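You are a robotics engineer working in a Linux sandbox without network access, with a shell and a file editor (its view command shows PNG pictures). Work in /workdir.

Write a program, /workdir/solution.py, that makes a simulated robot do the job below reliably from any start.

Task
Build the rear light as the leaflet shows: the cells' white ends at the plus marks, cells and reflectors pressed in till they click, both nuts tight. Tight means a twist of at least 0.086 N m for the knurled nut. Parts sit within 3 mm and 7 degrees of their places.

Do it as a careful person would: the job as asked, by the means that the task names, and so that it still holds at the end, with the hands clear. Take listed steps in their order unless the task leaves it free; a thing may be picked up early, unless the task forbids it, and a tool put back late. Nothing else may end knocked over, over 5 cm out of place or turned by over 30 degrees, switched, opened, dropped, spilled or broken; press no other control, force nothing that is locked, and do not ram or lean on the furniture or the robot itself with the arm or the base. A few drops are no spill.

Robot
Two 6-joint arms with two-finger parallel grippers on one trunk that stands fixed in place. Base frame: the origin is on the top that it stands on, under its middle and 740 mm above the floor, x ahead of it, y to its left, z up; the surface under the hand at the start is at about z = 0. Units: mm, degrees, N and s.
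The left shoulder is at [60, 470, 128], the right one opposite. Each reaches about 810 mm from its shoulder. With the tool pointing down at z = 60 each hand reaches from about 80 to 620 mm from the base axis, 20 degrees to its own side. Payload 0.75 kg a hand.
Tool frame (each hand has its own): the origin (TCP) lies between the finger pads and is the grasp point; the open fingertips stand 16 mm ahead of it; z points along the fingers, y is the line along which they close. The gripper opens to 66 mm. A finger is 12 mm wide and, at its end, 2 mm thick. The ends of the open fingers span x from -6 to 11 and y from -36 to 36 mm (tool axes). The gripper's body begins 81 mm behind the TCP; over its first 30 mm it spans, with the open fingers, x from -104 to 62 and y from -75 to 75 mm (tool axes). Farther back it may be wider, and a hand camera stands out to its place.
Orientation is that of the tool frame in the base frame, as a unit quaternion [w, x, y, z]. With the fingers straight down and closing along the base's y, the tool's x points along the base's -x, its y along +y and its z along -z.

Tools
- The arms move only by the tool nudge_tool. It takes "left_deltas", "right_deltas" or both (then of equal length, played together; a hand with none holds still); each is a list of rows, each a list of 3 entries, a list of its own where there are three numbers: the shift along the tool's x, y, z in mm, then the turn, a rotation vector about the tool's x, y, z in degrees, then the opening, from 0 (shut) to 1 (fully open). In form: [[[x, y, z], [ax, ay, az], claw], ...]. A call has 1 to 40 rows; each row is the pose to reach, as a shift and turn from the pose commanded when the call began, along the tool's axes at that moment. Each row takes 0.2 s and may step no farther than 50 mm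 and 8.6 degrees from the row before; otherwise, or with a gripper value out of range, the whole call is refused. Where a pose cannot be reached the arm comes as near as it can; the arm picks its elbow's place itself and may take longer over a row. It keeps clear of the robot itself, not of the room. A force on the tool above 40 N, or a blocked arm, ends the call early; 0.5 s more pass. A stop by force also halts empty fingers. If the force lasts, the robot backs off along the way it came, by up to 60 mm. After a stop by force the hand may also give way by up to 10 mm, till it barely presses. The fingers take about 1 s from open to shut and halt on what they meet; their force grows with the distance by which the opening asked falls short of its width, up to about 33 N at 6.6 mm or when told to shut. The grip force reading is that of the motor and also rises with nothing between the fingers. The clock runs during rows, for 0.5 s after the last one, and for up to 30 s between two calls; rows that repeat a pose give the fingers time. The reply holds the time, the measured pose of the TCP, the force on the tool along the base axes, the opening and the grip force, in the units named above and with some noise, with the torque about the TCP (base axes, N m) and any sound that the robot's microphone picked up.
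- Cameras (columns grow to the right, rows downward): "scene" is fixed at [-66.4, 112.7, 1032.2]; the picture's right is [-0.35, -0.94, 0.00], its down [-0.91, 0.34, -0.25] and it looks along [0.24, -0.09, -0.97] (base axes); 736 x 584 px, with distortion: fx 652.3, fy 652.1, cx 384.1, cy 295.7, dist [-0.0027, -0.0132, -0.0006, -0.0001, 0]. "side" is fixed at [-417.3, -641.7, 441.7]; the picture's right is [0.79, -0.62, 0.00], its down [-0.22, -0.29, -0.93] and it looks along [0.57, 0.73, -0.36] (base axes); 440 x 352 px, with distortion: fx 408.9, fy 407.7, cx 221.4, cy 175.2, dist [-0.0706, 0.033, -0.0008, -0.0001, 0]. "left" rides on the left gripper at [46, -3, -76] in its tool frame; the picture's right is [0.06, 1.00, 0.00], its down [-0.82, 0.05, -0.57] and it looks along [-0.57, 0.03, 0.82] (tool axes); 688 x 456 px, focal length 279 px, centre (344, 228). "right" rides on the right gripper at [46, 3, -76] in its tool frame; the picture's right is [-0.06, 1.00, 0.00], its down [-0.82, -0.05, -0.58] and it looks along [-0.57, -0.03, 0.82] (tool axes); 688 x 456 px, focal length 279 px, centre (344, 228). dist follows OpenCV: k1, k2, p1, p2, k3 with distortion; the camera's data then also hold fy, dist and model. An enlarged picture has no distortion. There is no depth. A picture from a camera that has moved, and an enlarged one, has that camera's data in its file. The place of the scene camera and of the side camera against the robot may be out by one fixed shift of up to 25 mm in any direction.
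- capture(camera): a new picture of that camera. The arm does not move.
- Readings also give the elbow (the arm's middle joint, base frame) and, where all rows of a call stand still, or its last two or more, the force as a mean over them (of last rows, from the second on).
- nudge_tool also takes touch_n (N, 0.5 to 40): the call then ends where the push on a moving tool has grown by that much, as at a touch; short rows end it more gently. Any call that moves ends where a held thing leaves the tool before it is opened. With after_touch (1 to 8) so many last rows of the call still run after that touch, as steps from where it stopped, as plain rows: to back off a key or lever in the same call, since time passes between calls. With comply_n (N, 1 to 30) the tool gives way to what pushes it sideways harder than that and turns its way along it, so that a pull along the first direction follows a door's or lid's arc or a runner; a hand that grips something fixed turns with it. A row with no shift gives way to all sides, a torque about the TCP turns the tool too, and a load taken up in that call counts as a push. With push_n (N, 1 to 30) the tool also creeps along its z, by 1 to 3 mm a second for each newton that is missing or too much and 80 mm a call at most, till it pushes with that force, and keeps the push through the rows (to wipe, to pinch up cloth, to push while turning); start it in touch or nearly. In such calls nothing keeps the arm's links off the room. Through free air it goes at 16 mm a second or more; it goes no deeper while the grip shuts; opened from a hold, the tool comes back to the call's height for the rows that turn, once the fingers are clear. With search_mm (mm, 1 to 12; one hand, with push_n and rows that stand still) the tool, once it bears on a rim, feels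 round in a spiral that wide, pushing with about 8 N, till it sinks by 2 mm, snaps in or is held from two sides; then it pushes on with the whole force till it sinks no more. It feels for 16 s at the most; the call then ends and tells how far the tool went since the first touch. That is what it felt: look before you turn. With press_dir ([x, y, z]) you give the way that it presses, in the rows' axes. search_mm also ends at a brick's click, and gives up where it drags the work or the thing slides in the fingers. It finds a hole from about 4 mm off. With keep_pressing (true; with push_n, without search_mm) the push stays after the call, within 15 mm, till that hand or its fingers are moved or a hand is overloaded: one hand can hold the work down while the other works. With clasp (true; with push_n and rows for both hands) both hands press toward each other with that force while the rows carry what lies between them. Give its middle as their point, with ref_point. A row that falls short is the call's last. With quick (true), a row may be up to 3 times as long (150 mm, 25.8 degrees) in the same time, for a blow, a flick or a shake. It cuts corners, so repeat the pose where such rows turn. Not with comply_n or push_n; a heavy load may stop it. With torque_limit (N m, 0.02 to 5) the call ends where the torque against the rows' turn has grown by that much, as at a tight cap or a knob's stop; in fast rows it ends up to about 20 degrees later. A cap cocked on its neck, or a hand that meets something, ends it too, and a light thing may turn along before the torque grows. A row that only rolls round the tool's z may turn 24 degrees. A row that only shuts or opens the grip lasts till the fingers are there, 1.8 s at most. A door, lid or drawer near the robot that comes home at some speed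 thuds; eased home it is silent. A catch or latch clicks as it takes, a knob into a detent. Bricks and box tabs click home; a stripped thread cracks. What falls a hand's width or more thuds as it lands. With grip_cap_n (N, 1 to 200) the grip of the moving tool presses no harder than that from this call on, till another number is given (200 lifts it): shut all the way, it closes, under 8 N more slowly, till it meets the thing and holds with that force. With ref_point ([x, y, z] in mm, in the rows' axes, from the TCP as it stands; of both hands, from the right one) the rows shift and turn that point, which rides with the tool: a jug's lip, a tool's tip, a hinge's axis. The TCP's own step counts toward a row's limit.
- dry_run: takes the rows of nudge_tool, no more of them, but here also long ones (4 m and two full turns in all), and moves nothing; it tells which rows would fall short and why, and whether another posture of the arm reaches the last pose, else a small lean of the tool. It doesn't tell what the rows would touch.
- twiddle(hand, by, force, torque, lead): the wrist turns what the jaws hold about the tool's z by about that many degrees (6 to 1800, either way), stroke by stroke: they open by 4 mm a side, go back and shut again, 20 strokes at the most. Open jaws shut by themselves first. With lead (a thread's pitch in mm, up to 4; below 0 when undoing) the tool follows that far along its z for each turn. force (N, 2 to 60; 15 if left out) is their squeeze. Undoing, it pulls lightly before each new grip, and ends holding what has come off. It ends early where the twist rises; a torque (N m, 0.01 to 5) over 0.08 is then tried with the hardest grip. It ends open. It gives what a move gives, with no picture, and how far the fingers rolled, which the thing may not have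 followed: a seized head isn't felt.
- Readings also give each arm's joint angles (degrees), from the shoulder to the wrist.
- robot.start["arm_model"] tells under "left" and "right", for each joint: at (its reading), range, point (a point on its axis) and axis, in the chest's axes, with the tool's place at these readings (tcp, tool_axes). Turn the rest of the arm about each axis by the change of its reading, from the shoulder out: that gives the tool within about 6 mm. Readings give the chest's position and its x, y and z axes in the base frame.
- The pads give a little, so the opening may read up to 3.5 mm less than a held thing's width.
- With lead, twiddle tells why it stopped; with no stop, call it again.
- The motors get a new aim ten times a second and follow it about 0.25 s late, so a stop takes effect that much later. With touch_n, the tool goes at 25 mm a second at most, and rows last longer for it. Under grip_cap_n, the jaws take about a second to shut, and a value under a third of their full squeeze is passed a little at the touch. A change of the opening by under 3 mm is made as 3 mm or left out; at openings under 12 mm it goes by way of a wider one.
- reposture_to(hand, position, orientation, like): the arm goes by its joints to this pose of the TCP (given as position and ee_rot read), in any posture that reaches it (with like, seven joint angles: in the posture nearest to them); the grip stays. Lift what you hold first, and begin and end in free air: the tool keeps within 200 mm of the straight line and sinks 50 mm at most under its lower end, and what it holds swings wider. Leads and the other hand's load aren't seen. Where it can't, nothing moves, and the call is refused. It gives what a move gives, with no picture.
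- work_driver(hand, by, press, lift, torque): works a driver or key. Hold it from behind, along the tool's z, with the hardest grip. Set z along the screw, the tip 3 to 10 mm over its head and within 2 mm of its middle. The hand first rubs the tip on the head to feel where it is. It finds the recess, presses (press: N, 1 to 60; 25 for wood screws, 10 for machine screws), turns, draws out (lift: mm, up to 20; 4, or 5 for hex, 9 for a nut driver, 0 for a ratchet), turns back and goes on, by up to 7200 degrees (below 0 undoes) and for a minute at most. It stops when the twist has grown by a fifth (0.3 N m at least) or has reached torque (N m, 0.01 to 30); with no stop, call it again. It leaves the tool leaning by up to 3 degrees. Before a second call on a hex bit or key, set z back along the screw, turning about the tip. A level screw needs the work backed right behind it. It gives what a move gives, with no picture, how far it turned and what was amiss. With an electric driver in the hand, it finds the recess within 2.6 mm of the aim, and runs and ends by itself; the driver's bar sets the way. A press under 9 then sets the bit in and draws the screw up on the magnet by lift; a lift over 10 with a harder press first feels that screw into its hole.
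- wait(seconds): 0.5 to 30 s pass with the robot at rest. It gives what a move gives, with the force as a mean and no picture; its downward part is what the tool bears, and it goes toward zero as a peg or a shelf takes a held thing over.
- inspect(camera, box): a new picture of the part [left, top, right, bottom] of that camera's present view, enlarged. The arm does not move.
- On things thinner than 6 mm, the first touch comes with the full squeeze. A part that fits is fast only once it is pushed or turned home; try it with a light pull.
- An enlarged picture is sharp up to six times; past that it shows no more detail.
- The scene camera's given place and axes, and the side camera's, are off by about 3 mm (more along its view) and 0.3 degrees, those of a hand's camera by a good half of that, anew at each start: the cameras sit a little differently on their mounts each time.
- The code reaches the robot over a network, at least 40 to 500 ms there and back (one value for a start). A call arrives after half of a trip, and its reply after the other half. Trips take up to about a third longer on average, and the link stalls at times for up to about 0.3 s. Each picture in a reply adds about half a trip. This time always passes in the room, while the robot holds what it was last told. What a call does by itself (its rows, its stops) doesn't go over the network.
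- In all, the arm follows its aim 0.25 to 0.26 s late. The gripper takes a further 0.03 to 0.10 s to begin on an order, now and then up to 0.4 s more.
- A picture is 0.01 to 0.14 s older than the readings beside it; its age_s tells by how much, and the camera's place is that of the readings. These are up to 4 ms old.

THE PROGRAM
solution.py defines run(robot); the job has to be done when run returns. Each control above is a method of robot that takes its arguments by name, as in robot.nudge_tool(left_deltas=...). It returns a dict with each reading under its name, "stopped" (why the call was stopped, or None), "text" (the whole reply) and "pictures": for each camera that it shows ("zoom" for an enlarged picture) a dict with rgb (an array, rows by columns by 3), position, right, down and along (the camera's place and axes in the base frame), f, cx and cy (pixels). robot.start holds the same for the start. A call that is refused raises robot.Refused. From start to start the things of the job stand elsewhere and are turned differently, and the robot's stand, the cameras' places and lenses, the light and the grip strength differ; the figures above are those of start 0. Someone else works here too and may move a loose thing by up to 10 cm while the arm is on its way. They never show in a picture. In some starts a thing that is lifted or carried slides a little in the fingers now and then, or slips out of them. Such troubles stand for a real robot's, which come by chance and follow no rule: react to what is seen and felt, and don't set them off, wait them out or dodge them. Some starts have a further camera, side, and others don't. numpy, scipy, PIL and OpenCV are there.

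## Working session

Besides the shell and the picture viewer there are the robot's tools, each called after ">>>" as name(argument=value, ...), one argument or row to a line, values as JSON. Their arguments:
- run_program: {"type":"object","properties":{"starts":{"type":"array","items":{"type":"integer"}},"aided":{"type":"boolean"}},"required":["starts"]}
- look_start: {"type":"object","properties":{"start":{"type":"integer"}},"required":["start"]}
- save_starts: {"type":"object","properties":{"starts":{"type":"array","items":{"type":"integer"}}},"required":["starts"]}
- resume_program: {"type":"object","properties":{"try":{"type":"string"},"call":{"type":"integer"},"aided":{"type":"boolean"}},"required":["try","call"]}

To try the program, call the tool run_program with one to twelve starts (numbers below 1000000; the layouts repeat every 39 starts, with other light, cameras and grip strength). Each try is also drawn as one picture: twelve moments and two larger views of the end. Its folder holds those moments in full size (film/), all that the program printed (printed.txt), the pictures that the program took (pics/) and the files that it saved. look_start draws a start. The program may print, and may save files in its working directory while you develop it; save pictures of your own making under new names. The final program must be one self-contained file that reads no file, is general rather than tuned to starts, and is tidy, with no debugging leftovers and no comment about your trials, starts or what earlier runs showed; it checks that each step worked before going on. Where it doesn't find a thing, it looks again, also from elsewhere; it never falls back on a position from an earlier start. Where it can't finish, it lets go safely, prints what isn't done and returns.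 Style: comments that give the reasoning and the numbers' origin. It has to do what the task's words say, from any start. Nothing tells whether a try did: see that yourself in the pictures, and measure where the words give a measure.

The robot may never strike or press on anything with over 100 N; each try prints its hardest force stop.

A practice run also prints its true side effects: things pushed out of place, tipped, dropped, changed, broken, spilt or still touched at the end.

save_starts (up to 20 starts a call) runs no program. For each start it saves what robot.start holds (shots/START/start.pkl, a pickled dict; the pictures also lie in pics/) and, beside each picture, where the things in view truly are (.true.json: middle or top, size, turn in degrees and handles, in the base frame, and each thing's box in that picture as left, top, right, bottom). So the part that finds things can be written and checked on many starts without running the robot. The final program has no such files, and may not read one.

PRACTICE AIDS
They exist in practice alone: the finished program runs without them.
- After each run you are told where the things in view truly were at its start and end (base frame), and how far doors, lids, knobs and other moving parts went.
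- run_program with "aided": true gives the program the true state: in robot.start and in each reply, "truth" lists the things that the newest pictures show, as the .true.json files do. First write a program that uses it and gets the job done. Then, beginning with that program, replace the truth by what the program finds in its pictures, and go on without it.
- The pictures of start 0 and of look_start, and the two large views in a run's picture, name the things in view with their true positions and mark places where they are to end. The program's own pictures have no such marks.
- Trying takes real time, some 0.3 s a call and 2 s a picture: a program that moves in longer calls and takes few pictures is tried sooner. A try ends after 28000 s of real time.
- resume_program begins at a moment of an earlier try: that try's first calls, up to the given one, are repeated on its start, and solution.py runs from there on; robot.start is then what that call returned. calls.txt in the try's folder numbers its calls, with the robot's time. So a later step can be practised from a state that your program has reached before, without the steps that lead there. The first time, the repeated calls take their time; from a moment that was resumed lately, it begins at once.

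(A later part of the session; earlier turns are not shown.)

```bash
cd /workdir && wc -l src/*.py && cat b.sh && cat src/a_base.py src/h_job.py
```

```text
   70 src/a_base.py
  335 src/b_vision.py
  209 src/c_shapes.py
  348 src/d_arm.py
  127 src/e_scene.py
  118 src/f_plan.py
  206 src/g_job.py
  360 src/h_job.py
 1773 total
#!/bin/sh
cd /workdir && python3 dev/build.py solution.py src/[a-z]_*.py "$@" && python3 -c "exec(open('solution.py').read())"
import functools
import itertools
import math
import re

import cv2
import numpy as np
from scipy.spatial.transform import Rotation

# ----------------------------------------------------------------------------------------
# Geometry. Poses are 4 x 4 matrices; lengths are in mm and angles in degrees throughout.
# ----------------------------------------------------------------------------------------
EX, EY, EZ = np.eye(3)
DEG = math.pi / 180


def turn(vector):
    return cv2.Rodrigues(np.asarray(vector, float) * DEG)[0]


def turn_vector(R):
    return Rotation.from_matrix(R).as_rotvec() / DEG


def pose(position=(0, 0, 0), R=None, yaw=0.0):
    T = np.eye(4)
    T[:3, :3] = turn(EZ * yaw) if R is None else R
    T[:3, 3] = position
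    return T


def inverse(T):
    return pose(-T[:3, :3].T @ T[:3, 3], T[:3, :3].T)


def carry(T, points):
    return np.asarray(points, float) @ T[:3, :3].T + T[:3, 3]


def displaced(T, twist):
    """T shifted and turned about its own origin, both along the parent's axes."""
    return pose(T[:3, 3] + twist[:3], turn(twist[3:]) @ T[:3, :3])


def gap(T, start):
    """The twist that takes start to T."""
    return np.r_[T[:3, 3] - start[:3, 3], turn_vector(T[:3, :3] @ start[:3, :3].T)]


def heading(v):
    return math.atan2(v[1], v[0]) / DEG


def wrap(angle, period=360.0):
    return (angle + period / 2) % period - period / 2


def unit(v):
    v = np.asarray(v, float)
    return v / np.maximum(np.linalg.norm(v, axis=-1, keepdims=True), 1e-9)


def angle_between(a, b):
    return math.acos(np.clip(unit(a) @ unit(b), -1, 1)) / DEG


def norm(v):
    return float(np.linalg.norm(v))




# ----------------------------------------------------------------------------------------
# The job, in the leaflet's order: each part, what carries it, and its places on that.
# ----------------------------------------------------------------------------------------
STEPS = (
    (BOARD, HOLDER, [(0, 0, FLOOR_Z)]),
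    (CUP, BOARD, [(0, 0, BOARD_TOP)]),
    (CELL, HOLDER, [(0, CELL_Y, 39.3), (0, -CELL_Y, 39.3)]),
    (COVER, HOLDER, [(0, 0, WALL_Z)]),
    (NUT, HOLDER, [(0, STUD_Y, WALL_Z + COVER_TOP), (0, -STUD_Y, WALL_Z + COVER_TOP)]),
    (REFLECTOR, COVER, [(0, FRAME_Y, COVER_TOP), (0, -FRAME_Y, COVER_TOP)]),
)
TOUCH = 6          # N; more than the joints' friction takes up
FIRM = 36          # N; a push fit takes up to 25 N, and the joints' friction up to 8
PITCH = 0.8        # mm; the studs are M5
PATIENCE = 10      # troubles with any one part
STROKE = 300       # degrees; most of the wrist's range
TWIST = 0.105      # N m; 0.086 is asked for, and the rest is for the errors of the reading


class Seat:
    def __init__(self, kind, base, place):
        self.kind, self.base, self.place = kind, base, pose(place)
        self.part, self.clicked, self.done = None, False, False

    @property
    def pose(self):
        return self.base.pose @ self.place

    def nearest(self):
        """Of the poses in which the part looks seated, the one most like its own."""
        twins = [self.pose @ twin for twin in alike(self.kind)]
        return min(twins, key=lambda T: norm(gap(self.part.pose, T)[3:]))

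    def offset(self):
        """How far the part is from its place: sideways, upward and the angle."""
        off, axis = gap(self.part.pose, self.nearest()), 0 if self.kind is CELL else 2
        tilt = angle_between(self.part.pose[:3, axis], self.pose[:3, axis])
        return norm(off[:2]), off[2], tilt if self.kind in (CELL, CUP, NUT) else norm(off[3:])


class Job(Workplace):
    def __init__(self, robot):
        super().__init__(robot)
        self.seats, self.patience = {}, PATIENCE

    # ---- Taking and putting -------------------------------------------------------------

    def take(self, part, seat):
        """Picks the part up, in a way that suits the seat's pose if one is given."""
        grip, others = GRIPS[part.kind], self.apart_from(part)
        plan = best_grasp(self.arms, part, others, seat, self.allowed)
        arm = plan.arm
        if arm:
            self.use(arm)
            self.travel(arm, arm.within_reach(plan.grasp @ pose(-60 * EZ)), FULL_OPENING)
            self.measure(arm, part)
            plan = best_grasp([arm], part, others, seat, self.allowed)
        if not plan.arm:
            raise Trouble(f"there is no way to take the {part.kind.name}")
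        above = part.kind.top + part.pose[2, 3] + 4 - carry(plan.grasp, finger_points(plan.opening))[:, 2].min()
        self.travel(arm, raised(plan.grasp, above + 15), plan.opening)
        arm.come_down(raised(plan.grasp, above), PADS, 1.0)
        self.surveyed, surveyed = False, self.surveyed
        if arm.lower(plan.grasp, TOUCH) > 2.5:
            raise Trouble(f"the fingers met something beside the {part.kind.name}")
        arm.set_fingers(0, grip_cap_n=grip.squeeze)
        if not self.fits_fingers(arm, part.kind):
            raise Trouble(f"the fingers did not shut on the {part.kind.name}")
        arm.load, arm.held = part, inverse(arm.tool) @ part.pose
        arm.held[1, 3] = 0                   # the fingers have brought it to their middle
        self.loose.remove(part)
        arm.lift(25)
        self.check_hand(arm)
        self.surveyed = surveyed
        return arm

    @staticmethod
    def fits_fingers(arm, kind):
        """The pads give by up to 3.5 mm."""
        return -4 < arm.opening - GRIPS[kind].width < 2

    def let_go(self, arm):
        part, arm.load = arm.load, None
        part.pose = arm.tool @ arm.held
        arm.relax()
        arm.set_fingers(GRIPS[part.kind].width + 5)
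        arm.lift(25)
        return part

    def set_aside(self, arm, seat):
        """Puts the held part down on a free spot from where an arm can take it to the seat's pose."""
        kind, options = arm.load.kind, []
        # One that has swung far in the fingers is not set down level: it swings back as it meets the table.
        swing = heading((-arm.held[2, 2], arm.held[0, 2]))
        held = pose(PADS, turn(EY * (swing - np.clip(swing, -32, 32)))) @ pose(-PADS) @ arm.held
        spots = [np.array([x, y, kind.rest]) for x in range(170, 400, 30) for y in range(-270, 271, 30)]
        spots = [spot for spot in spots if min(thing.distance(spot[None])[0] for thing in self.things) > kind.size + 30]
        spots.sort(key=lambda spot: max(norm(spot - shoulder(side)) for side in (1, -1)))
        for spot, yaw in itertools.product(spots[:24:3], (0, 90, 180, 270)[:max(1, kind.period // 90)]):
            there = Thing(kind, pose(spot, yaw=yaw))
            cost, T = best_placing(arm, kind, held, there.pose, self.things)
            if cost < math.inf:
                options.append((cost + best_grasp(self.arms, there, self.things, seat).cost, T))
        if not options:
            raise Trouble(f"there is no room to put the {kind.name} down")
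        T = min(options, key=lambda pair: pair[0])[1]
        self.travel(arm, raised(T, 20 - carry(T @ arm.held, kind.shape.points[:, :3])[:, 2].min()))
        arm.lower(raised(T, -1.5), TOUCH)
        part = self.let_go(arm)
        part.pose = settled(kind, at_height(part.pose, kind.rest))
        self.loose.append(part)

    def fetch(self, seats):
        """Gets a part for one of these seats into a hand that reaches that seat. Gives the arm and the seat."""
        kind, arm = seats[0].kind, self.busy
        for _ in range(3):
            if arm and arm.load:
                seat = min(seats, key=lambda seat: best_placing(arm, kind, arm.held, seat.pose, self.things)[0])
                if best_placing(arm, kind, arm.held, seat.pose, self.things)[1] is not None:
                    return arm, seat
                self.set_aside(arm, seat.pose)
            if not self.surveyed:
                self.survey()
            if not any(part.kind is kind for part in self.loose):
                self.sweep(kind)
            pairs = [(best_grasp(self.arms, part, self.apart_from(part), seat.pose, self.allowed).cost, part, seat)
                     for part in self.loose if part.kind is kind for seat in seats]
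            cost, part, seat = min(pairs, key=lambda pair: pair[0])
            arm = self.take(part, seat.pose if cost < math.inf else None)
        raise Trouble(f"no arm brings the {kind.name} to its place")

    def aim(self, arm, seat):
        """The tool's pose that has the held part on its seat."""
        T = best_placing(arm, seat.kind, arm.held, seat.pose, self.things)[1]
        if T is None:
            raise Trouble(f"the {seat.kind.name} sits badly in the fingers")
        return T

    def hover(self, arm, seat):
        """Brings the held part to 2 mm over where it meets its seat, true to half a millimetre."""
        kind, height = seat.kind, GRIPS[seat.kind].entry + 2
        self.travel(arm, raised(self.aim(arm, seat), height + 15))
        self.check_hand(arm)
        self.sight_holder(arm)
        ends = np.array([[0, 0, 0]] if kind.period == 0 else [[20, 0, 0], [-20, 0, 0]])
        ends = np.array([[0, STUD_Y, 0], [0, -STUD_Y, 0]]) if kind is COVER else ends
        for _ in range(3):
            arm.come_down(raised(self.aim(arm, seat), height), carry(arm.held, ends), 0.5)
            self.check_hand(arm)
            if kind is REFLECTOR:
                self.check_cover(arm, seat.base)
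            T = self.aim(arm, seat)
            if arm.miss(T, carry(arm.held, ends))[0] < 0.9:
                break
        return T

    def check_cover(self, arm, cover):
        """The cover has play on the studs, and its frames leave the reflectors none."""
        seen = inverse(arm.camera) @ cover.pose
        play = freedom(seen, (0.5, 0.5, 0.1), (0.05, 0.05, 0.4), seen[:3, 3])
        fit = arm.sight(arm.look(carry(seen, COVER.shape.points[:, :3])), COVER.shape, cover.pose, play,
                        self.in_the_way(arm, cover))
        if fit.share > 0.5 and fit.count > 40:
            cover.pose = arm.camera @ fit.pose

    def put_in(self, arm, seat):
        kind = seat.kind
        T = self.hover(arm, seat)
        if arm.lower(raised(T, -1.5), TOUCH) - 1.5 > GRIPS[kind].stop:
            raise Trouble(f"the {kind.name} does not go in")
        seat.part = arm.load
        self.fitted.append(seat.part)
        self.let_go(arm)
        seat.part.pose = raised(seat.nearest(), max(seat.offset()[1], 0))
        seat.clicked = arm.clicked

    # ---- Making it fast -----------------------------------------------------------------

    def inspect_seat(self, seat):
        """Looks at a part that has been put in, and gives its height over the seat.
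        One that lies beside its place in two views counts as loose again."""
        part, arm, expected = seat.part, self.busy, seat.part.pose
        for again in (False, True):
            part.pose = expected
            if again or arm is None or norm(gap(arm.tool, part.pose)[:2]) > 45:
                arm, T = self.upright_over(np.r_[part.pose[:2, 3], STUD_Z + 40])
                T = T @ pose(yaw=-70 if arm.roll > 0 else 70)
            else:
                T = at_height(arm.tool, max(STUD_Z, part.pose[2, 3] + part.kind.top) + 30)
            self.travel(arm, arm.within_reach(T), FULL_OPENING)
            self.sight_holder(arm)
            seen = self.check_place(arm, part)
            aside, above, angle = seat.offset()
            if seen and aside < 2.5 and above < GRIPS[seat.kind].stop and angle < 6:
                return above
        self.unseat(seat)
        raise Trouble(f"the {seat.kind.name} does not lie in its place")

    def unseat(self, seat):
        self.fitted.remove(seat.part)
        self.loose.append(seat.part)
        seat.part = None

    def press_home(self, seat):
        """Presses on the part's middle with the shut fingertips."""
        top = seat.part.pose[:3, 3] + seat.kind.top * EZ
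        arm, T = self.upright_over(top + TIP_Z * EZ)
        T = T @ pose(-3.6 * EX)              # the middle of the tips
        self.travel(arm, raised(T, 25), 0)
        arm.come_down(raised(T, 4), TIP_Z * EZ, 1.0)
        arm.lower(raised(T, -8), FIRM)
        arm.relax()
        arm.lift(25)
        seat.clicked = arm.clicked

    def screw(self, seat, above, pace):
        """Up to four strokes on a nut that stands so far above the cover. Gives the angle after which it
        withstood TWIST, or infinity if it did not.

        Once the nut bears, its twist grows by 0.015 N m a degree, and fingers that slip on it walk off it.
        As a stop comes 0.25 s late, the strokes that may end on the cover go at the slow pace.
        """
        # The tips stand 5 mm over the nut's foot, which keeps them over the frames as they go down with it.
        arm, T = self.upright_over(seat.pose[:3, 3] + (max(above, 0) + 5 + TIP_Z) * EZ)
        T = T @ pose(yaw=-STROKE / 2) @ pose(-1.5 * EX)       # the nut toward the middle of the pads
        self.travel(arm, raised(T, 25), 28)
        arm.come_down(raised(T, 9), TIP_Z * EZ, 0.9)
        if arm.lower(T, TOUCH) > 2.5:
            raise Trouble("the fingers met the nut")
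        arm.relax(2.5)                       # as far as the nut goes down; the push also makes the thread catch
        turned = math.inf
        for stroke in range(4):
            if stroke:
                arm.roll_to(-STROKE / 2)
            arm.set_fingers(0, grip_cap_n=200)
            if not self.fits_fingers(arm, NUT):
                raise Trouble("the fingers did not shut on the nut")
            above -= PITCH * STROKE / 360
            try:
                arm.roll_to(STROKE / 2, 23 if above > 1.2 else pace, torque_limit=TWIST)
            except Trouble:
                if "torque grew" not in arm.reply["stopped"] or not self.fits_fingers(arm, NUT):
                    raise
                turned = stroke * STROKE + arm.roll + STROKE / 2
            print(f"      stroke {stroke} roll {arm.roll:.1f} open {arm.opening}", rel(arm.tool @ pose(TIP_Z * EZ, DOWN))[:3], "Mz", arm.reply[arm.name + "_torque"][2], arm.force)
            arm.set_fingers(28)
            if turned < math.inf:
                break
        arm.lift(25)
        return turned

    def tighten(self, seat, above):
        """A nut is tight when it is seen to be down and withstands TWIST in a fresh grip."""
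        pace = 4.0
        for _ in range(5):
            turned = self.screw(seat, above, pace)
            above = self.inspect_seat(seat)
            if turned < 30 and above < 1.5:
                return
            pace = 2.0 if turned < math.inf else 4.0
        raise Trouble("the nut does not come tight")

    def click_in(self, seat):
        """A part that two firm pushes do not click in has to be put in anew."""
        for again in (False, True):
            if not seat.clicked:
                if again:
                    self.inspect_seat(seat)
                self.press_home(seat)
        if not seat.clicked:
            self.unseat(seat)
            raise Trouble(f"the {seat.kind.name} does not click")
        seat.part.pose = seat.nearest()

    def make_fast(self, seat):
        above = self.inspect_seat(seat)
        if seat.kind is NUT:
            self.tighten(seat, above)
        elif seat.kind in (CELL, REFLECTOR):
            self.click_in(seat)
        seat.done = True

    # ---- The whole ----------------------------------------------------------------------

    def recover(self):
        """After a trouble: the hand comes free, and keeps a part only if it truly has it."""
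        arm = self.busy
        if arm is None:
            return
        arm.relax()
        if arm.load:
            arm.set_fingers(0, hold=3)
            if not self.fits_fingers(arm, arm.load.kind):
                arm.load, self.surveyed = None, False
        if not arm.load:
            arm.set_fingers(arm.opening + 8)
        arm.lift(30)

    def step(self, seats):
        """One go at the next thing to do for these seats."""
        seat = next((seat for seat in seats if seat.part and not seat.done), None)
        if seat is None:
            arm, seat = self.fetch([seat for seat in seats if not seat.part])
            self.put_in(arm, seat)
        self.make_fast(seat)

    def persist(self, action, *arguments):
        """Does something, over again after each trouble, as long as there is patience left."""
        troubled = False
        while True:
            try:
                if troubled:
                    self.recover()
                return action(*arguments)
            except (Trouble, self.robot.Refused) as trouble:
                self.patience -= 1
                if self.patience < 0:
                    raise
                print(f"{trouble}; trying again")
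                troubled = True

    def get_ready(self):
        for arm in self.arms:
            self.park(arm)
        self.survey()

    def build(self):
        if self.holder is None:
            self.persist(self.get_ready)
        for kind, carrier, places in STEPS:
            base = next(thing for thing in self.things if thing.kind is carrier)
            seats = self.seats.setdefault(kind, [Seat(kind, base, place) for place in places])
            while not all(seat.done for seat in seats):
                self.patience = PATIENCE
                self.persist(self.step, seats)

    def withdraw(self):
        """Puts down whatever is still held and takes the hand away."""
        if self.busy and self.busy.load:
            self.set_aside(self.busy, None)
        self.use(None)

    def report(self):
        for kind, _, places in STEPS:
            done = sum(seat.done for seat in self.seats.get(kind, []))
            if done < len(places):
                print(f"not done: {kind.name} ({done} of {len(places)} fitted)")


def run(robot):
    job = Job(robot)
    for part in (job.build, lambda: job.persist(job.withdraw)):
        job.patience = PATIENCE
        try:
            part()
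        except (Trouble, robot.Refused) as trouble:
            print(f"giving up: {trouble}")
    job.report()
```

```bash
cd /workdir && cat src/g_job.py
```

```text
# ----------------------------------------------------------------------------------------
# The workplace. The world's frame is the scene camera's, set down so that the holder stands at z = 0.
# ----------------------------------------------------------------------------------------
PARTS = (COVER, BOARD, REFLECTOR, CELL, NUT, CUP)        # the large ones first: they hide look-alikes
FOUND = 0.6                                              # the least quality of a true match


def hand_pose(x, y, z, yaw=0.0):
    return pose((x, y, z), turn(EZ * yaw) @ DOWN)


def at_height(T, z):
    return raised(T, z - T[2, 3])


def settled(kind, T):
    """A measured pose without the tilt and height that a thing on the table cannot have."""
    if kind is CELL:
        across = unit(np.cross(EZ, T[:3, 0]))
        T = pose(T[:3, 3], np.c_[T[:3, 0], across, np.cross(T[:3, 0], across)])
    if T[2, 3] > kind.rest + (1.5 if kind is CELL else 4):
        return T
    return pose((*T[:2, 3], kind.rest), yaw=heading(T[:3, 0]))


class Workplace:
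    """Knows what stands where, and moves the hands among it."""

    def __init__(self, robot):
        self.robot = robot
        self.arms = [Arm(robot, "left"), Arm(robot, "right")]
        self.busy = None                     # the arm that is over the table
        self.holder = self.scene_camera = None
        self.fixed, self.fitted, self.loose = [Thing(ROBOT, pose())], [], []
        self.surveyed, self.missed = False, []

    @property
    def things(self):
        return self.fixed + self.fitted + self.loose

    def apart_from(self, part):
        return [thing for thing in self.things if thing is not part]

    # ---- Moving about -------------------------------------------------------------------

    def in_lane(self, T):
        """T, moved along x to where the hand can turn clear of mast, arm's foot and leaflet."""
        T = T.copy()
        T[0, 3] = max(T[0, 3], 170 + 0.6 * np.clip(abs(T[1, 3]) - 300, 0, 150))
        for thing in self.fixed:
            while thing.kind is LEAFLET and thing.distance(T[None, :3, 3] + 81 * EZ)[0] < 135:
                T[0, 3] -= 5
        return T

    def allowed(self, arm, T):
        """Near itself the robot has the last word. It is asked with 6 mm to spare toward the mast."""
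        if self.fixed[0].distance(T[None, :3, 3])[0] > 140:
            return True
        nearer = displaced(T, np.r_[-6 * unit(T[:2, 3]), 0, 0, 0, 0])
        return arm.allows(self.in_lane(at_height(T, 200)), raised(T, 60), nearer)

    def travel(self, arm, T, opening=None):
        """Up as far as the things under the way need, across, and down to T."""
        if not arm.in_step:
            arm.get_in_step()
        way = [arm.tool, T]
        if norm(gap(*way)[:2]) > 40 or norm(gap(*way)[3:]) > 20:
            way[1:1] = [self.in_lane(P) for P in way]
        line = np.vstack([np.linspace(a[:3, 3], b[:3, 3], 40) for a, b in zip(way, way[1:])]) * [1, 1, 0]
        width, under = 60, TIP_Z
        if arm.load:
            points = carry(arm.held, arm.load.kind.shape.points[:, :3])
            width = max(width, arm.load.kind.size + 20)
            under = max(under, *(-(points @ P[2, :3]).min() for P in way))
        top = max([thing.kind.top + thing.pose[2, 3] for thing in self.things
                   if thing.kind not in (ROBOT, LEAFLET) and thing.distance(line).min() < width], default=0)
        cruise = max(top, 22) + under + 12   # 22 mm is the tallest part, wherever it may have got to
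        if way[0][2, 3] < cruise - 5:
            arm.go(arm.within_reach(at_height(way[0], cruise)), step=15)
        level = [arm.within_reach(at_height(P, max(cruise, min(way[0][2, 3], T[2, 3])))) for P in way[1:]]
        arm.go(*level, opening=opening)
        if abs(level[-1][2, 3] - T[2, 3]) > 1:
            arm.go(T, step=15)

    def park(self, arm):
        """To the arm's own side, out of the other's way and of the scene camera's view."""
        if not arm.in_step:
            arm.get_in_step()
        arm.go(arm.within_reach(at_height(arm.tool, max(arm.tool[2, 3], 130))))
        arm.go(arm.within_reach(self.in_lane(arm.tool)), hand_pose(300, 420 * arm.side, 250),
               hand_pose(306, 642 * arm.side, 250), opening=FULL_OPENING)

    def use(self, arm):
        """Only one arm at a time is over the table."""
        if self.busy not in (None, arm):
            self.park(self.busy)
        self.busy = arm
        if arm and len(arm.calibration.sightings) < 3:
            self.calibrate(arm)

    def upright_over(self, point):
        """The better arm to stand straight over a point, and its tool's pose there with the wrist unturned."""
        poses = {arm: hand_pose(*point, heading(point - shoulder(arm.side))) for arm in self.arms}
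        arm = min(self.arms, key=lambda arm: arm.effort(poses[arm]) + arm.effort(raised(poses[arm], 30))
                  + 4 * (arm is not self.busy))
        self.use(arm)
        return arm, poses[arm]

    # ---- Looking ------------------------------------------------------------------------

    def survey(self):
        """Finds the holder, the leaflet, the tray and the loose parts in the scene camera."""
        self.use(None)
        view = scene_view(self.robot)
        if self.holder is None:
            found = find(HOLDER, view, view.pose, area=np.array([[60, -200], [440, 200]]), height=15, tries=2)
            if not found or found[0].quality < FOUND:
                raise Trouble("the holder is not to be seen")
            T = found[0].pose
            self.holder = Thing(HOLDER, pose((*T[:2, 3], 0), yaw=heading(T[:3, 0])))
            self.scene_camera = raised(view.pose, -T[2, 3])
        self.fixed[1:], self.loose = [self.holder], []
        for kind in (LEAFLET, *PARTS, TRAY):
            wanted = kind.count - sum(thing.kind is kind for thing in self.fitted)
            found = find(kind, view, self.scene_camera, self.things) if wanted else []
            # What a hand has twice failed to see where this camera shows it is only a look-alike.
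            found = [thing for thing in found if thing.quality > FOUND and
                     sum(norm(gap(thing.pose, T)[:2]) < 8 for T in self.missed) < 2]
            for thing in found[:wanted]:
                thing.pose = settled(kind, thing.pose)
                (self.loose if kind in PARTS else self.fixed).append(thing)
        self.surveyed = True

    def sweep(self, kind):
        """Looks for a part with the hands' cameras, first round the mast, which hides it from the scene camera."""
        for (x, yaw), y in itertools.product(((190, 180), (240, 0), (400, 0)), (40, 220, 400, -40, -220, -400)):
            arm = self.arms[y < 0]
            self.use(arm)
            self.travel(arm, arm.within_reach(self.in_lane(hand_pose(x, y, 170, yaw))), FULL_OPENING)
            middle = carry(arm.camera, [0, -60, 250])[:2]
            found = find(kind, arm.look(), arm.camera, self.things, np.array([middle - 120, middle + 120]))
            if found and found[0].quality > FOUND:
                self.loose.append(Thing(kind, settled(kind, found[0].pose)))
                return
        raise Trouble(f"no {kind.name} is to be seen")

    def in_the_way(self, arm, part):
        """What may hide a part from the hand's camera."""
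        load = [(arm.load.kind.shape, inverse(arm.mount) @ arm.held)] if arm.load else []
        return occluders(self.apart_from(part), arm.camera) + load

    def sight_holder(self, arm):
        return arm.sight(arm.look(), HOLDER.shape, self.holder.pose, others=self.in_the_way(arm, self.holder))

    def calibrate(self, arm):
        """Looks at the holder with the wrist turned four ways: that tells the joints' errors apart."""
        x, y = self.holder.pose[:2, 3]
        for z, yaw, side in ((170, 0, 20), (115, 70, 0), (110, -90, 30), (120, -180, 0), (105, 0, -25)):
            self.travel(arm, arm.within_reach(hand_pose(x, y + side * arm.side, z, yaw * arm.side)), FULL_OPENING)
            if not arm.calibration.sightings:
                arm.find_mount()
            self.sight_holder(arm)
        if len(arm.calibration.sightings) < 3:
            raise Trouble(f"the {arm.name} hand's camera does not make out the holder")

    def measure(self, arm, part):
        """A wide and a close look at a loose part under the hand."""
        kind = part.kind
        for close in (False, True):
            seen = inverse(arm.camera) @ part.pose
            view = arm.look(carry(seen, kind.shape.points[:, :3]) if close else None)
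            play = resting_freedom(kind, seen, 3, 3, 0.7, 0.5)
            fit = arm.sight(view, kind.near if close else kind.shape, part.pose, play, self.in_the_way(arm, part))
            if fit.share < 0.5 or fit.count < 25:
                self.missed.append(part.pose)
                self.surveyed = False
                raise Trouble(f"the {kind.name} is not where it was seen")
            part.pose = settled(kind, arm.camera @ fit.pose)

    def check_hand(self, arm):
        """Measures where the part sits in the fingers; it may have slid or swung between them."""
        kind = arm.load.kind
        seen = inverse(arm.mount) @ arm.held
        view = arm.look(carry(seen, kind.shape.points[:, :3]))
        pads = inverse(arm.mount) @ pose(PADS)
        for doubt in (1, 3):
            fit = search(kind.near, seen, [view], doubt * freedom(pads, (1.5, 0.4, 1.5), (1, 4, 1), seen[:3, 3]))
            if fit.share > 0.5 and fit.count > 20:
                arm.held = arm.mount @ fit.pose
                return
        raise Trouble(f"the {kind.name} is not to be made out between the fingers")

    def check_place(self, arm, part):
        """Measures a part on the holder, from over it. False if it is not there."""
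        kind = part.kind
        seen = inverse(arm.camera) @ part.pose
        view = arm.look(carry(seen, kind.shape.points[:, :3]))
        free = freedom(seen, (1, 1, 1.2), (1.5 * (kind is not CELL), 1.5, 2 * (kind.period > 0)), seen[:3, 3])
        for doubt in (1, 4):
            fit = search(kind.near, seen, [view], doubt * free, self.in_the_way(arm, part))
            if fit.share > 0.6 and fit.count > 25:
                part.pose = arm.camera @ fit.pose
                return True
        return False
```

```bash
cd /workdir && cat src/e_scene.py src/f_plan.py
```

```text
# ----------------------------------------------------------------------------------------
# Finding the things on the table.
# ----------------------------------------------------------------------------------------
class Kind:
    """A sort of thing. It looks the same after a turn by period (0: after any turn)."""

    def __init__(self, name, shape, period, count=1, rest=0.0, near=None):
        self.name, self.shape, self.period, self.count, self.rest = name, shape, period, count, rest
        self.near = near or shape                                # its shape in enlarged pictures from a hand
        self.size = np.linalg.norm(shape.points[:, :2], axis=1).max()
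        self.top = max(centre[2] + half[2] for centre, half in shape.boxes)
        self.pitch = float(np.clip(self.size / 16, 1, 4))        # mm a pixel, for sliding it over the table
        steps = max(1, round(period * DEG * self.size / (2.5 * self.pitch)))
        self.yaws = np.arange(steps) * period / steps


HOLDER = Kind("holder", holder_shape(), 360)
TRAY = Kind("tray", tray_shape(), 180)
LEAFLET = Kind("leaflet", leaflet_shape(), 360)
BOARD = Kind("diode board", board_shape(), 360)
CUP = Kind("mirror cup", cup_shape(), 0, near=cup_shape(True))
CELL = Kind("cell", cell_shape(), 360, 2, rest=7.0)
COVER = Kind("cover", cover_shape(), 180)
NUT = Kind("knurled nut", nut_shape(), 0, 2, near=nut_shape(True))
REFLECTOR = Kind("reflector", reflector_shape(), 180, 2, near=reflector_shape(True))
ROBOT = Kind("robot", robot_shape(), 0)
LEAFLET.yaws = np.arange(-40, 41, 2)                             # it faces the robot
TABLE = np.array([[-70, -550], [630, 490]])                      # what the hands reach of the top


def stitched(whole, tiles):
    """One sharp view out of enlarged parts of a picture, each brought to the whole's brightness."""
    f = float(np.median([tile.f for tile in tiles]))
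    corners = np.array([(np.array([[0, 0], tile.size]) - tile.centre) * f / tile.f for tile in tiles])
    centre = -corners[:, 0].min(0)
    size = tuple(np.ceil(corners[:, 1].max(0) + centre).astype(int))
    rgb, clear = np.zeros((*size[::-1], 3), np.uint8), np.zeros(size[::-1], np.uint8)
    for tile in tiles:
        grid = np.stack(np.meshgrid(*(np.arange(4, n, 8.0) for n in tile.size)), -1)
        rays = np.dstack([(grid - tile.centre) / tile.f, np.ones(grid.shape[:2])]) * 100
        gain = whole.colours(whole.project(rays)).mean((0, 1)) / tile.colours(grid).mean((0, 1))
        warp = np.c_[np.eye(2) * f / tile.f, centre - tile.centre * f / tile.f]
        inside = cv2.warpAffine(np.pad(tile.clear[2:-2, 2:-2], 2), warp, size) > 0
        rgb[inside] = np.clip(cv2.warpAffine(tile.rgb, warp, size, flags=cv2.INTER_CUBIC)[inside] * gain, 0, 255)
        clear[inside] = 1
    right, down, along, position = whole.pose[:3].T
    view = View(dict(rgb=rgb, f=f, cx=centre[0], cy=centre[1], right=right, down=down, along=along, position=position))
    view.clear = clear
    return view


def scene_view(robot):
    """The table in the scene camera, enlarged piece by piece to about 0.6 mm a pixel."""
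    whole = View(robot.capture(camera="scene")["pictures"]["scene"])
    x, y = np.meshgrid(*(np.arange(low, high + 1, 20) for low, high in TABLE.T))
    points = carry(inverse(whole.pose), np.c_[x.ravel(), y.ravel(), np.zeros(x.size)])
    pixels = whole.project(points)
    pixels = pixels[whole.shows(pixels, 0)]
    size = np.round(whole.size / np.clip(np.median(points[:, 2]) / whole.f / 0.6, 2, 5))
    low, high = pixels.min(0), pixels.max(0)
    count = np.ceil((high - low - 8) / (size - 8)).astype(int)
    tiles = []
    for left in np.linspace(low[0], high[0] - size[0], count[0]):
        for top in np.linspace(low[1], high[1] - size[1], count[1]):
            corner = np.floor([left, top])
            if ((pixels > corner + 4) & (pixels < corner + size - 4)).all(1).sum() > 8:
                box = [int(v) for v in (*corner, *(corner + size))]
                tiles.append(View(robot.inspect(camera="scene", box=box)["pictures"]["zoom"]))
    return stitched(whole, tiles)


def resting_freedom(kind, T, shift, yaw, height, tilt):
    """The twists of a thing that lies at T (camera's frame). A cell may lean on the tray."""
    if kind is CELL:
        return freedom(T, (shift, shift, height + 2), (0, tilt + 6, yaw), T[:3, 3])
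    return freedom(T, (shift, shift, height), (tilt, tilt, yaw if kind.period else 0), T[:3, 3])


class Thing:
    def __init__(self, kind, T, quality=1.0):
        self.kind, self.pose, self.quality = kind, T, quality

    def distance(self, points):
        return self.kind.shape.distance(carry(inverse(self.pose), points))

    def covers(self, point, eye):
        """Whether the point lies in this thing, or behind it as seen from eye."""
        point, eye = carry(inverse(self.pose), [point, eye])
        shape = self.kind.shape
        return shape.distance(point[None])[0] < 1 or shape.hides(point[None], eye, 0)[0]


def occluders(things, camera):
    return [(thing.kind.shape, inverse(camera) @ thing.pose) for thing in things]


def find(kind, view, camera, known=(), area=TABLE, height=1.0, tries=5):
    """Things of this kind in an area of the table and apart from the known ones, the best first."""
    half = max(0.09 * camera[2, 3], 40)      # the slant of the view changes little over such a square
    counts = np.ceil((area[1] - area[0]) / (2 * half)).astype(int)
    likely = []
    for cell in np.ndindex(*counts):
        middle = area[0] + (np.array(cell) + 0.5) * (area[1] - area[0]) / counts
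        likely += likely_poses(kind.shape, kind.rest, kind.yaws, kind.pitch, view, camera, middle, half)
    found = []
    for score, T in sorted(likely, key=lambda pair: -pair[0]):
        middle = np.r_[T[:2, 3], 10]
        if any(norm(T[:2, 3] - other.pose[:2, 3]) < 0.5 * kind.size for other in found) or any(
                thing.covers(middle, camera[:3, 3]) for thing in known if thing.kind is not TRAY):
            continue
        fits = []
        for yaw in (0, 180) if kind in (HOLDER, BOARD) else (0,):        # these two look much alike both ways
            seen = inverse(camera) @ T @ pose(yaw=yaw)
            fits.append(search(kind.shape, seen, [view], resting_freedom(kind, seen, 1.5 * kind.pitch, 4, height, 0.4)))
        fit = max(fits, key=lambda fit: fit.count)
        shown = kind.shape.seen_from(inverse(fit.pose)[:3, 3])[4]
        share = min(fit.share, 1.3 * fit.count / max(shown.sum(), len(shown) / 3))
        found.append(Thing(kind, camera @ fit.pose, (share + score) / 2 * (fit.strain < 7)))
        if len(found) == tries:
            break
    apart = []
    for thing in sorted(found, key=lambda thing: -thing.quality):
        if all(other.distance(thing.pose[None, :3, 3])[0] > 4 for other in apart):
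            apart.append(thing)
    return apart


# ----------------------------------------------------------------------------------------
# Planning: how to take a part so that it can be put in, clear of everything else.
# ----------------------------------------------------------------------------------------
class Grip:
    """How a sort of part is handled.

    across, width: the axis that the fingers close along (None: any) and the part's width there.
    tips, squeeze: the fingertips' height in the part's frame, and their force.
    slides, lifts: other places for the fingers, to the side and upward.
    entry: the height over its seat at which the part meets pegs, studs or rims.
    stop: the most that it stays over its seat once it has passed them and is set down lightly.
    """

    def __init__(self, across, width, tips, squeeze, slides, lifts, entry, stop):
        self.across, self.width, self.tips, self.squeeze = across, width, tips, squeeze
        self.slides, self.lifts, self.entry, self.stop = slides, lifts, entry, stop


# The tips stay 1.5 mm off the table and 2 mm over the frames on the cover.
GRIPS = {
    BOARD: Grip(EY, 34, 1.5, 20, (0, 6, -6, 12, -12), (0, 2.5), PEG_Z - FLOOR_Z, 3),
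    CUP: Grip(None, 24, 1.8, 12, (0,), (0, 3, 5.5), 5.5, 2.5),
    CELL: Grip(EY, 14, -4, 33, (0, 4, -4, 8, -8), (0, 2), 10.5, 6.5),
    COVER: Grip(EX, 58, 3, 33, (0, 8, -8, 16, -16), (0, 5, 10.5), STUD_Z - WALL_Z, 3),
    NUT: Grip(None, 18, 3, 15, (0,), (0, 3), STUD_Z - WALL_Z - COVER_TOP, 7),
    REFLECTOR: Grip(EX, 44, 4.2, 33, (0, 4, -4), (0, 1.5), FRAME_TOP - COVER_TOP, 3.5),
}
LEANS = (0, 8, -8, 16, -16, 24, -24, 32, -32)            # of the hand, about the line that the fingers close along
BODY = body_points()
PADS = np.array([2, 0, TIP_Z - 4])           # where the fingers bear on a part


def clearance(T, openings, things):
    """The least room round the fingers at these openings; the gripper's body needs 8 mm more."""
    fingers, body = carry(T, np.vstack([finger_points(o) for o in openings])), carry(T, BODY)
    room = min(10.0, body[:, 2].min() - 8)   # over the table
    for thing in things:
        away = thing.distance(T[None, :3, 3])[0]
        if away < 130:
            room = min(room, thing.distance(fingers).min())
        if away < 200:
            room = min(room, thing.distance(body).min() - 8)
    return room


def tightness(room):
    return math.inf if room < 0.4 else 3.0 * max(0, 3 - room) ** 2


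def grasps(part):
    """(cost, tool pose) for the ways to close the fingers on the part, the plainest first."""
    grip, found = GRIPS[part.kind], []
    turns = np.arange(0, 360, 15) if grip.across is None else heading(grip.across) + np.array([-90, 90])
    for yaw, lean, slide, lift in itertools.product(turns, LEANS, grip.slides, grip.lifts):
        R = turn(EZ * yaw) @ DOWN @ turn(EY * lean)
        corners = np.array([[-1.2, 0, TIP_Z], [8.5, 0, TIP_Z]]) @ R.T
        place = np.r_[(turn(EZ * yaw) @ EX * slide - R @ PADS)[:2], grip.tips + lift - corners[:, 2].min()]
        for roll in (0, 12, -12) if part.kind is CELL else (0,):
            T = part.pose @ pose(R=turn(EX * roll)) @ pose(place, R)
            cost = 0.15 * abs(lean) + 0.1 * angle_between(T[:3, 2], -EZ) + 0.3 * abs(slide) + 0.6 * lift
            found.append((cost, T))
    return sorted(found, key=lambda pair: pair[0])


def alike(kind):
    """Turns that leave the part looking the same."""
    if kind is CELL:
        return [pose(R=turn(EX * roll)) for roll in range(-20, 21, 4)]
    return [pose(yaw=yaw) for yaw in np.arange(0, 360, kind.period or 15)]


def best_placing(arm, kind, held, seat, things):
    """(cost, tool pose) to bring a part, at held in the tool's frame, to its seat."""
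    best, width = (math.inf, None), GRIPS[kind].width
    options = []
    for twin in alike(kind):
        T = seat @ twin @ inverse(held)
        turning = abs(wrap(heading(T[:3, 1]) - heading(arm.tool[:3, 1])))
        options.append((arm.effort(T) + 0.15 * angle_between(T[:3, 2], -EZ) + 0.002 * turning, T))
    for cost, T in sorted(options, key=lambda pair: pair[0]):
        if cost < best[0] and arm.effort(raised(T, max(25, STUD_Z + 12 - seat[2, 3]))) < math.inf:
            cost += tightness(clearance(raised(T, 1), [width + 4], things))
            best = min(best, (cost, T), key=lambda pair: pair[0])
    return best


class Plan:
    def __init__(self, cost=math.inf, arm=None, grasp=None, opening=None):
        self.cost, self.arm, self.grasp, self.opening = cost, arm, grasp, opening


def best_grasp(arms, part, things, seat=None, allowed=lambda arm, T: True):
    """The cheapest way to take the part, and to put it on its seat too if one is given."""
    best, width, placings = Plan(), GRIPS[part.kind].width, {}
    for base, T in grasps(part):
        if base >= best.cost:
            break
        for arm in arms:
            cost = base + arm.effort(T)
            if cost >= best.cost or arm.effort(raised(T, 35)) == math.inf:
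                continue
            if carry(T, finger_points(width + 10))[:, 2].min() < 0.8:
                continue
            # 5 mm of air on each side of the part where there is room for it, else 2.5.
            extra, opening = min((tightness(clearance(T, [width, o], things)) + 0.4 * (width + 10 - o), o)
                                 for o in (min(width + 10, FULL_OPENING), width + 5))
            cost += extra
            if seat is not None and cost < best.cost:
                held = inverse(T) @ part.pose
                key = arm.name, tuple(np.round(held[:3, 2:] if part.kind.period == 0 else held[:3], 2).ravel())
                if key not in placings:
                    placings[key] = best_placing(arm, part.kind, held, seat, things)[0]
                cost += placings[key]
            if cost < best.cost and allowed(arm, T):
                best = Plan(cost, arm, T, opening)
    return best
```

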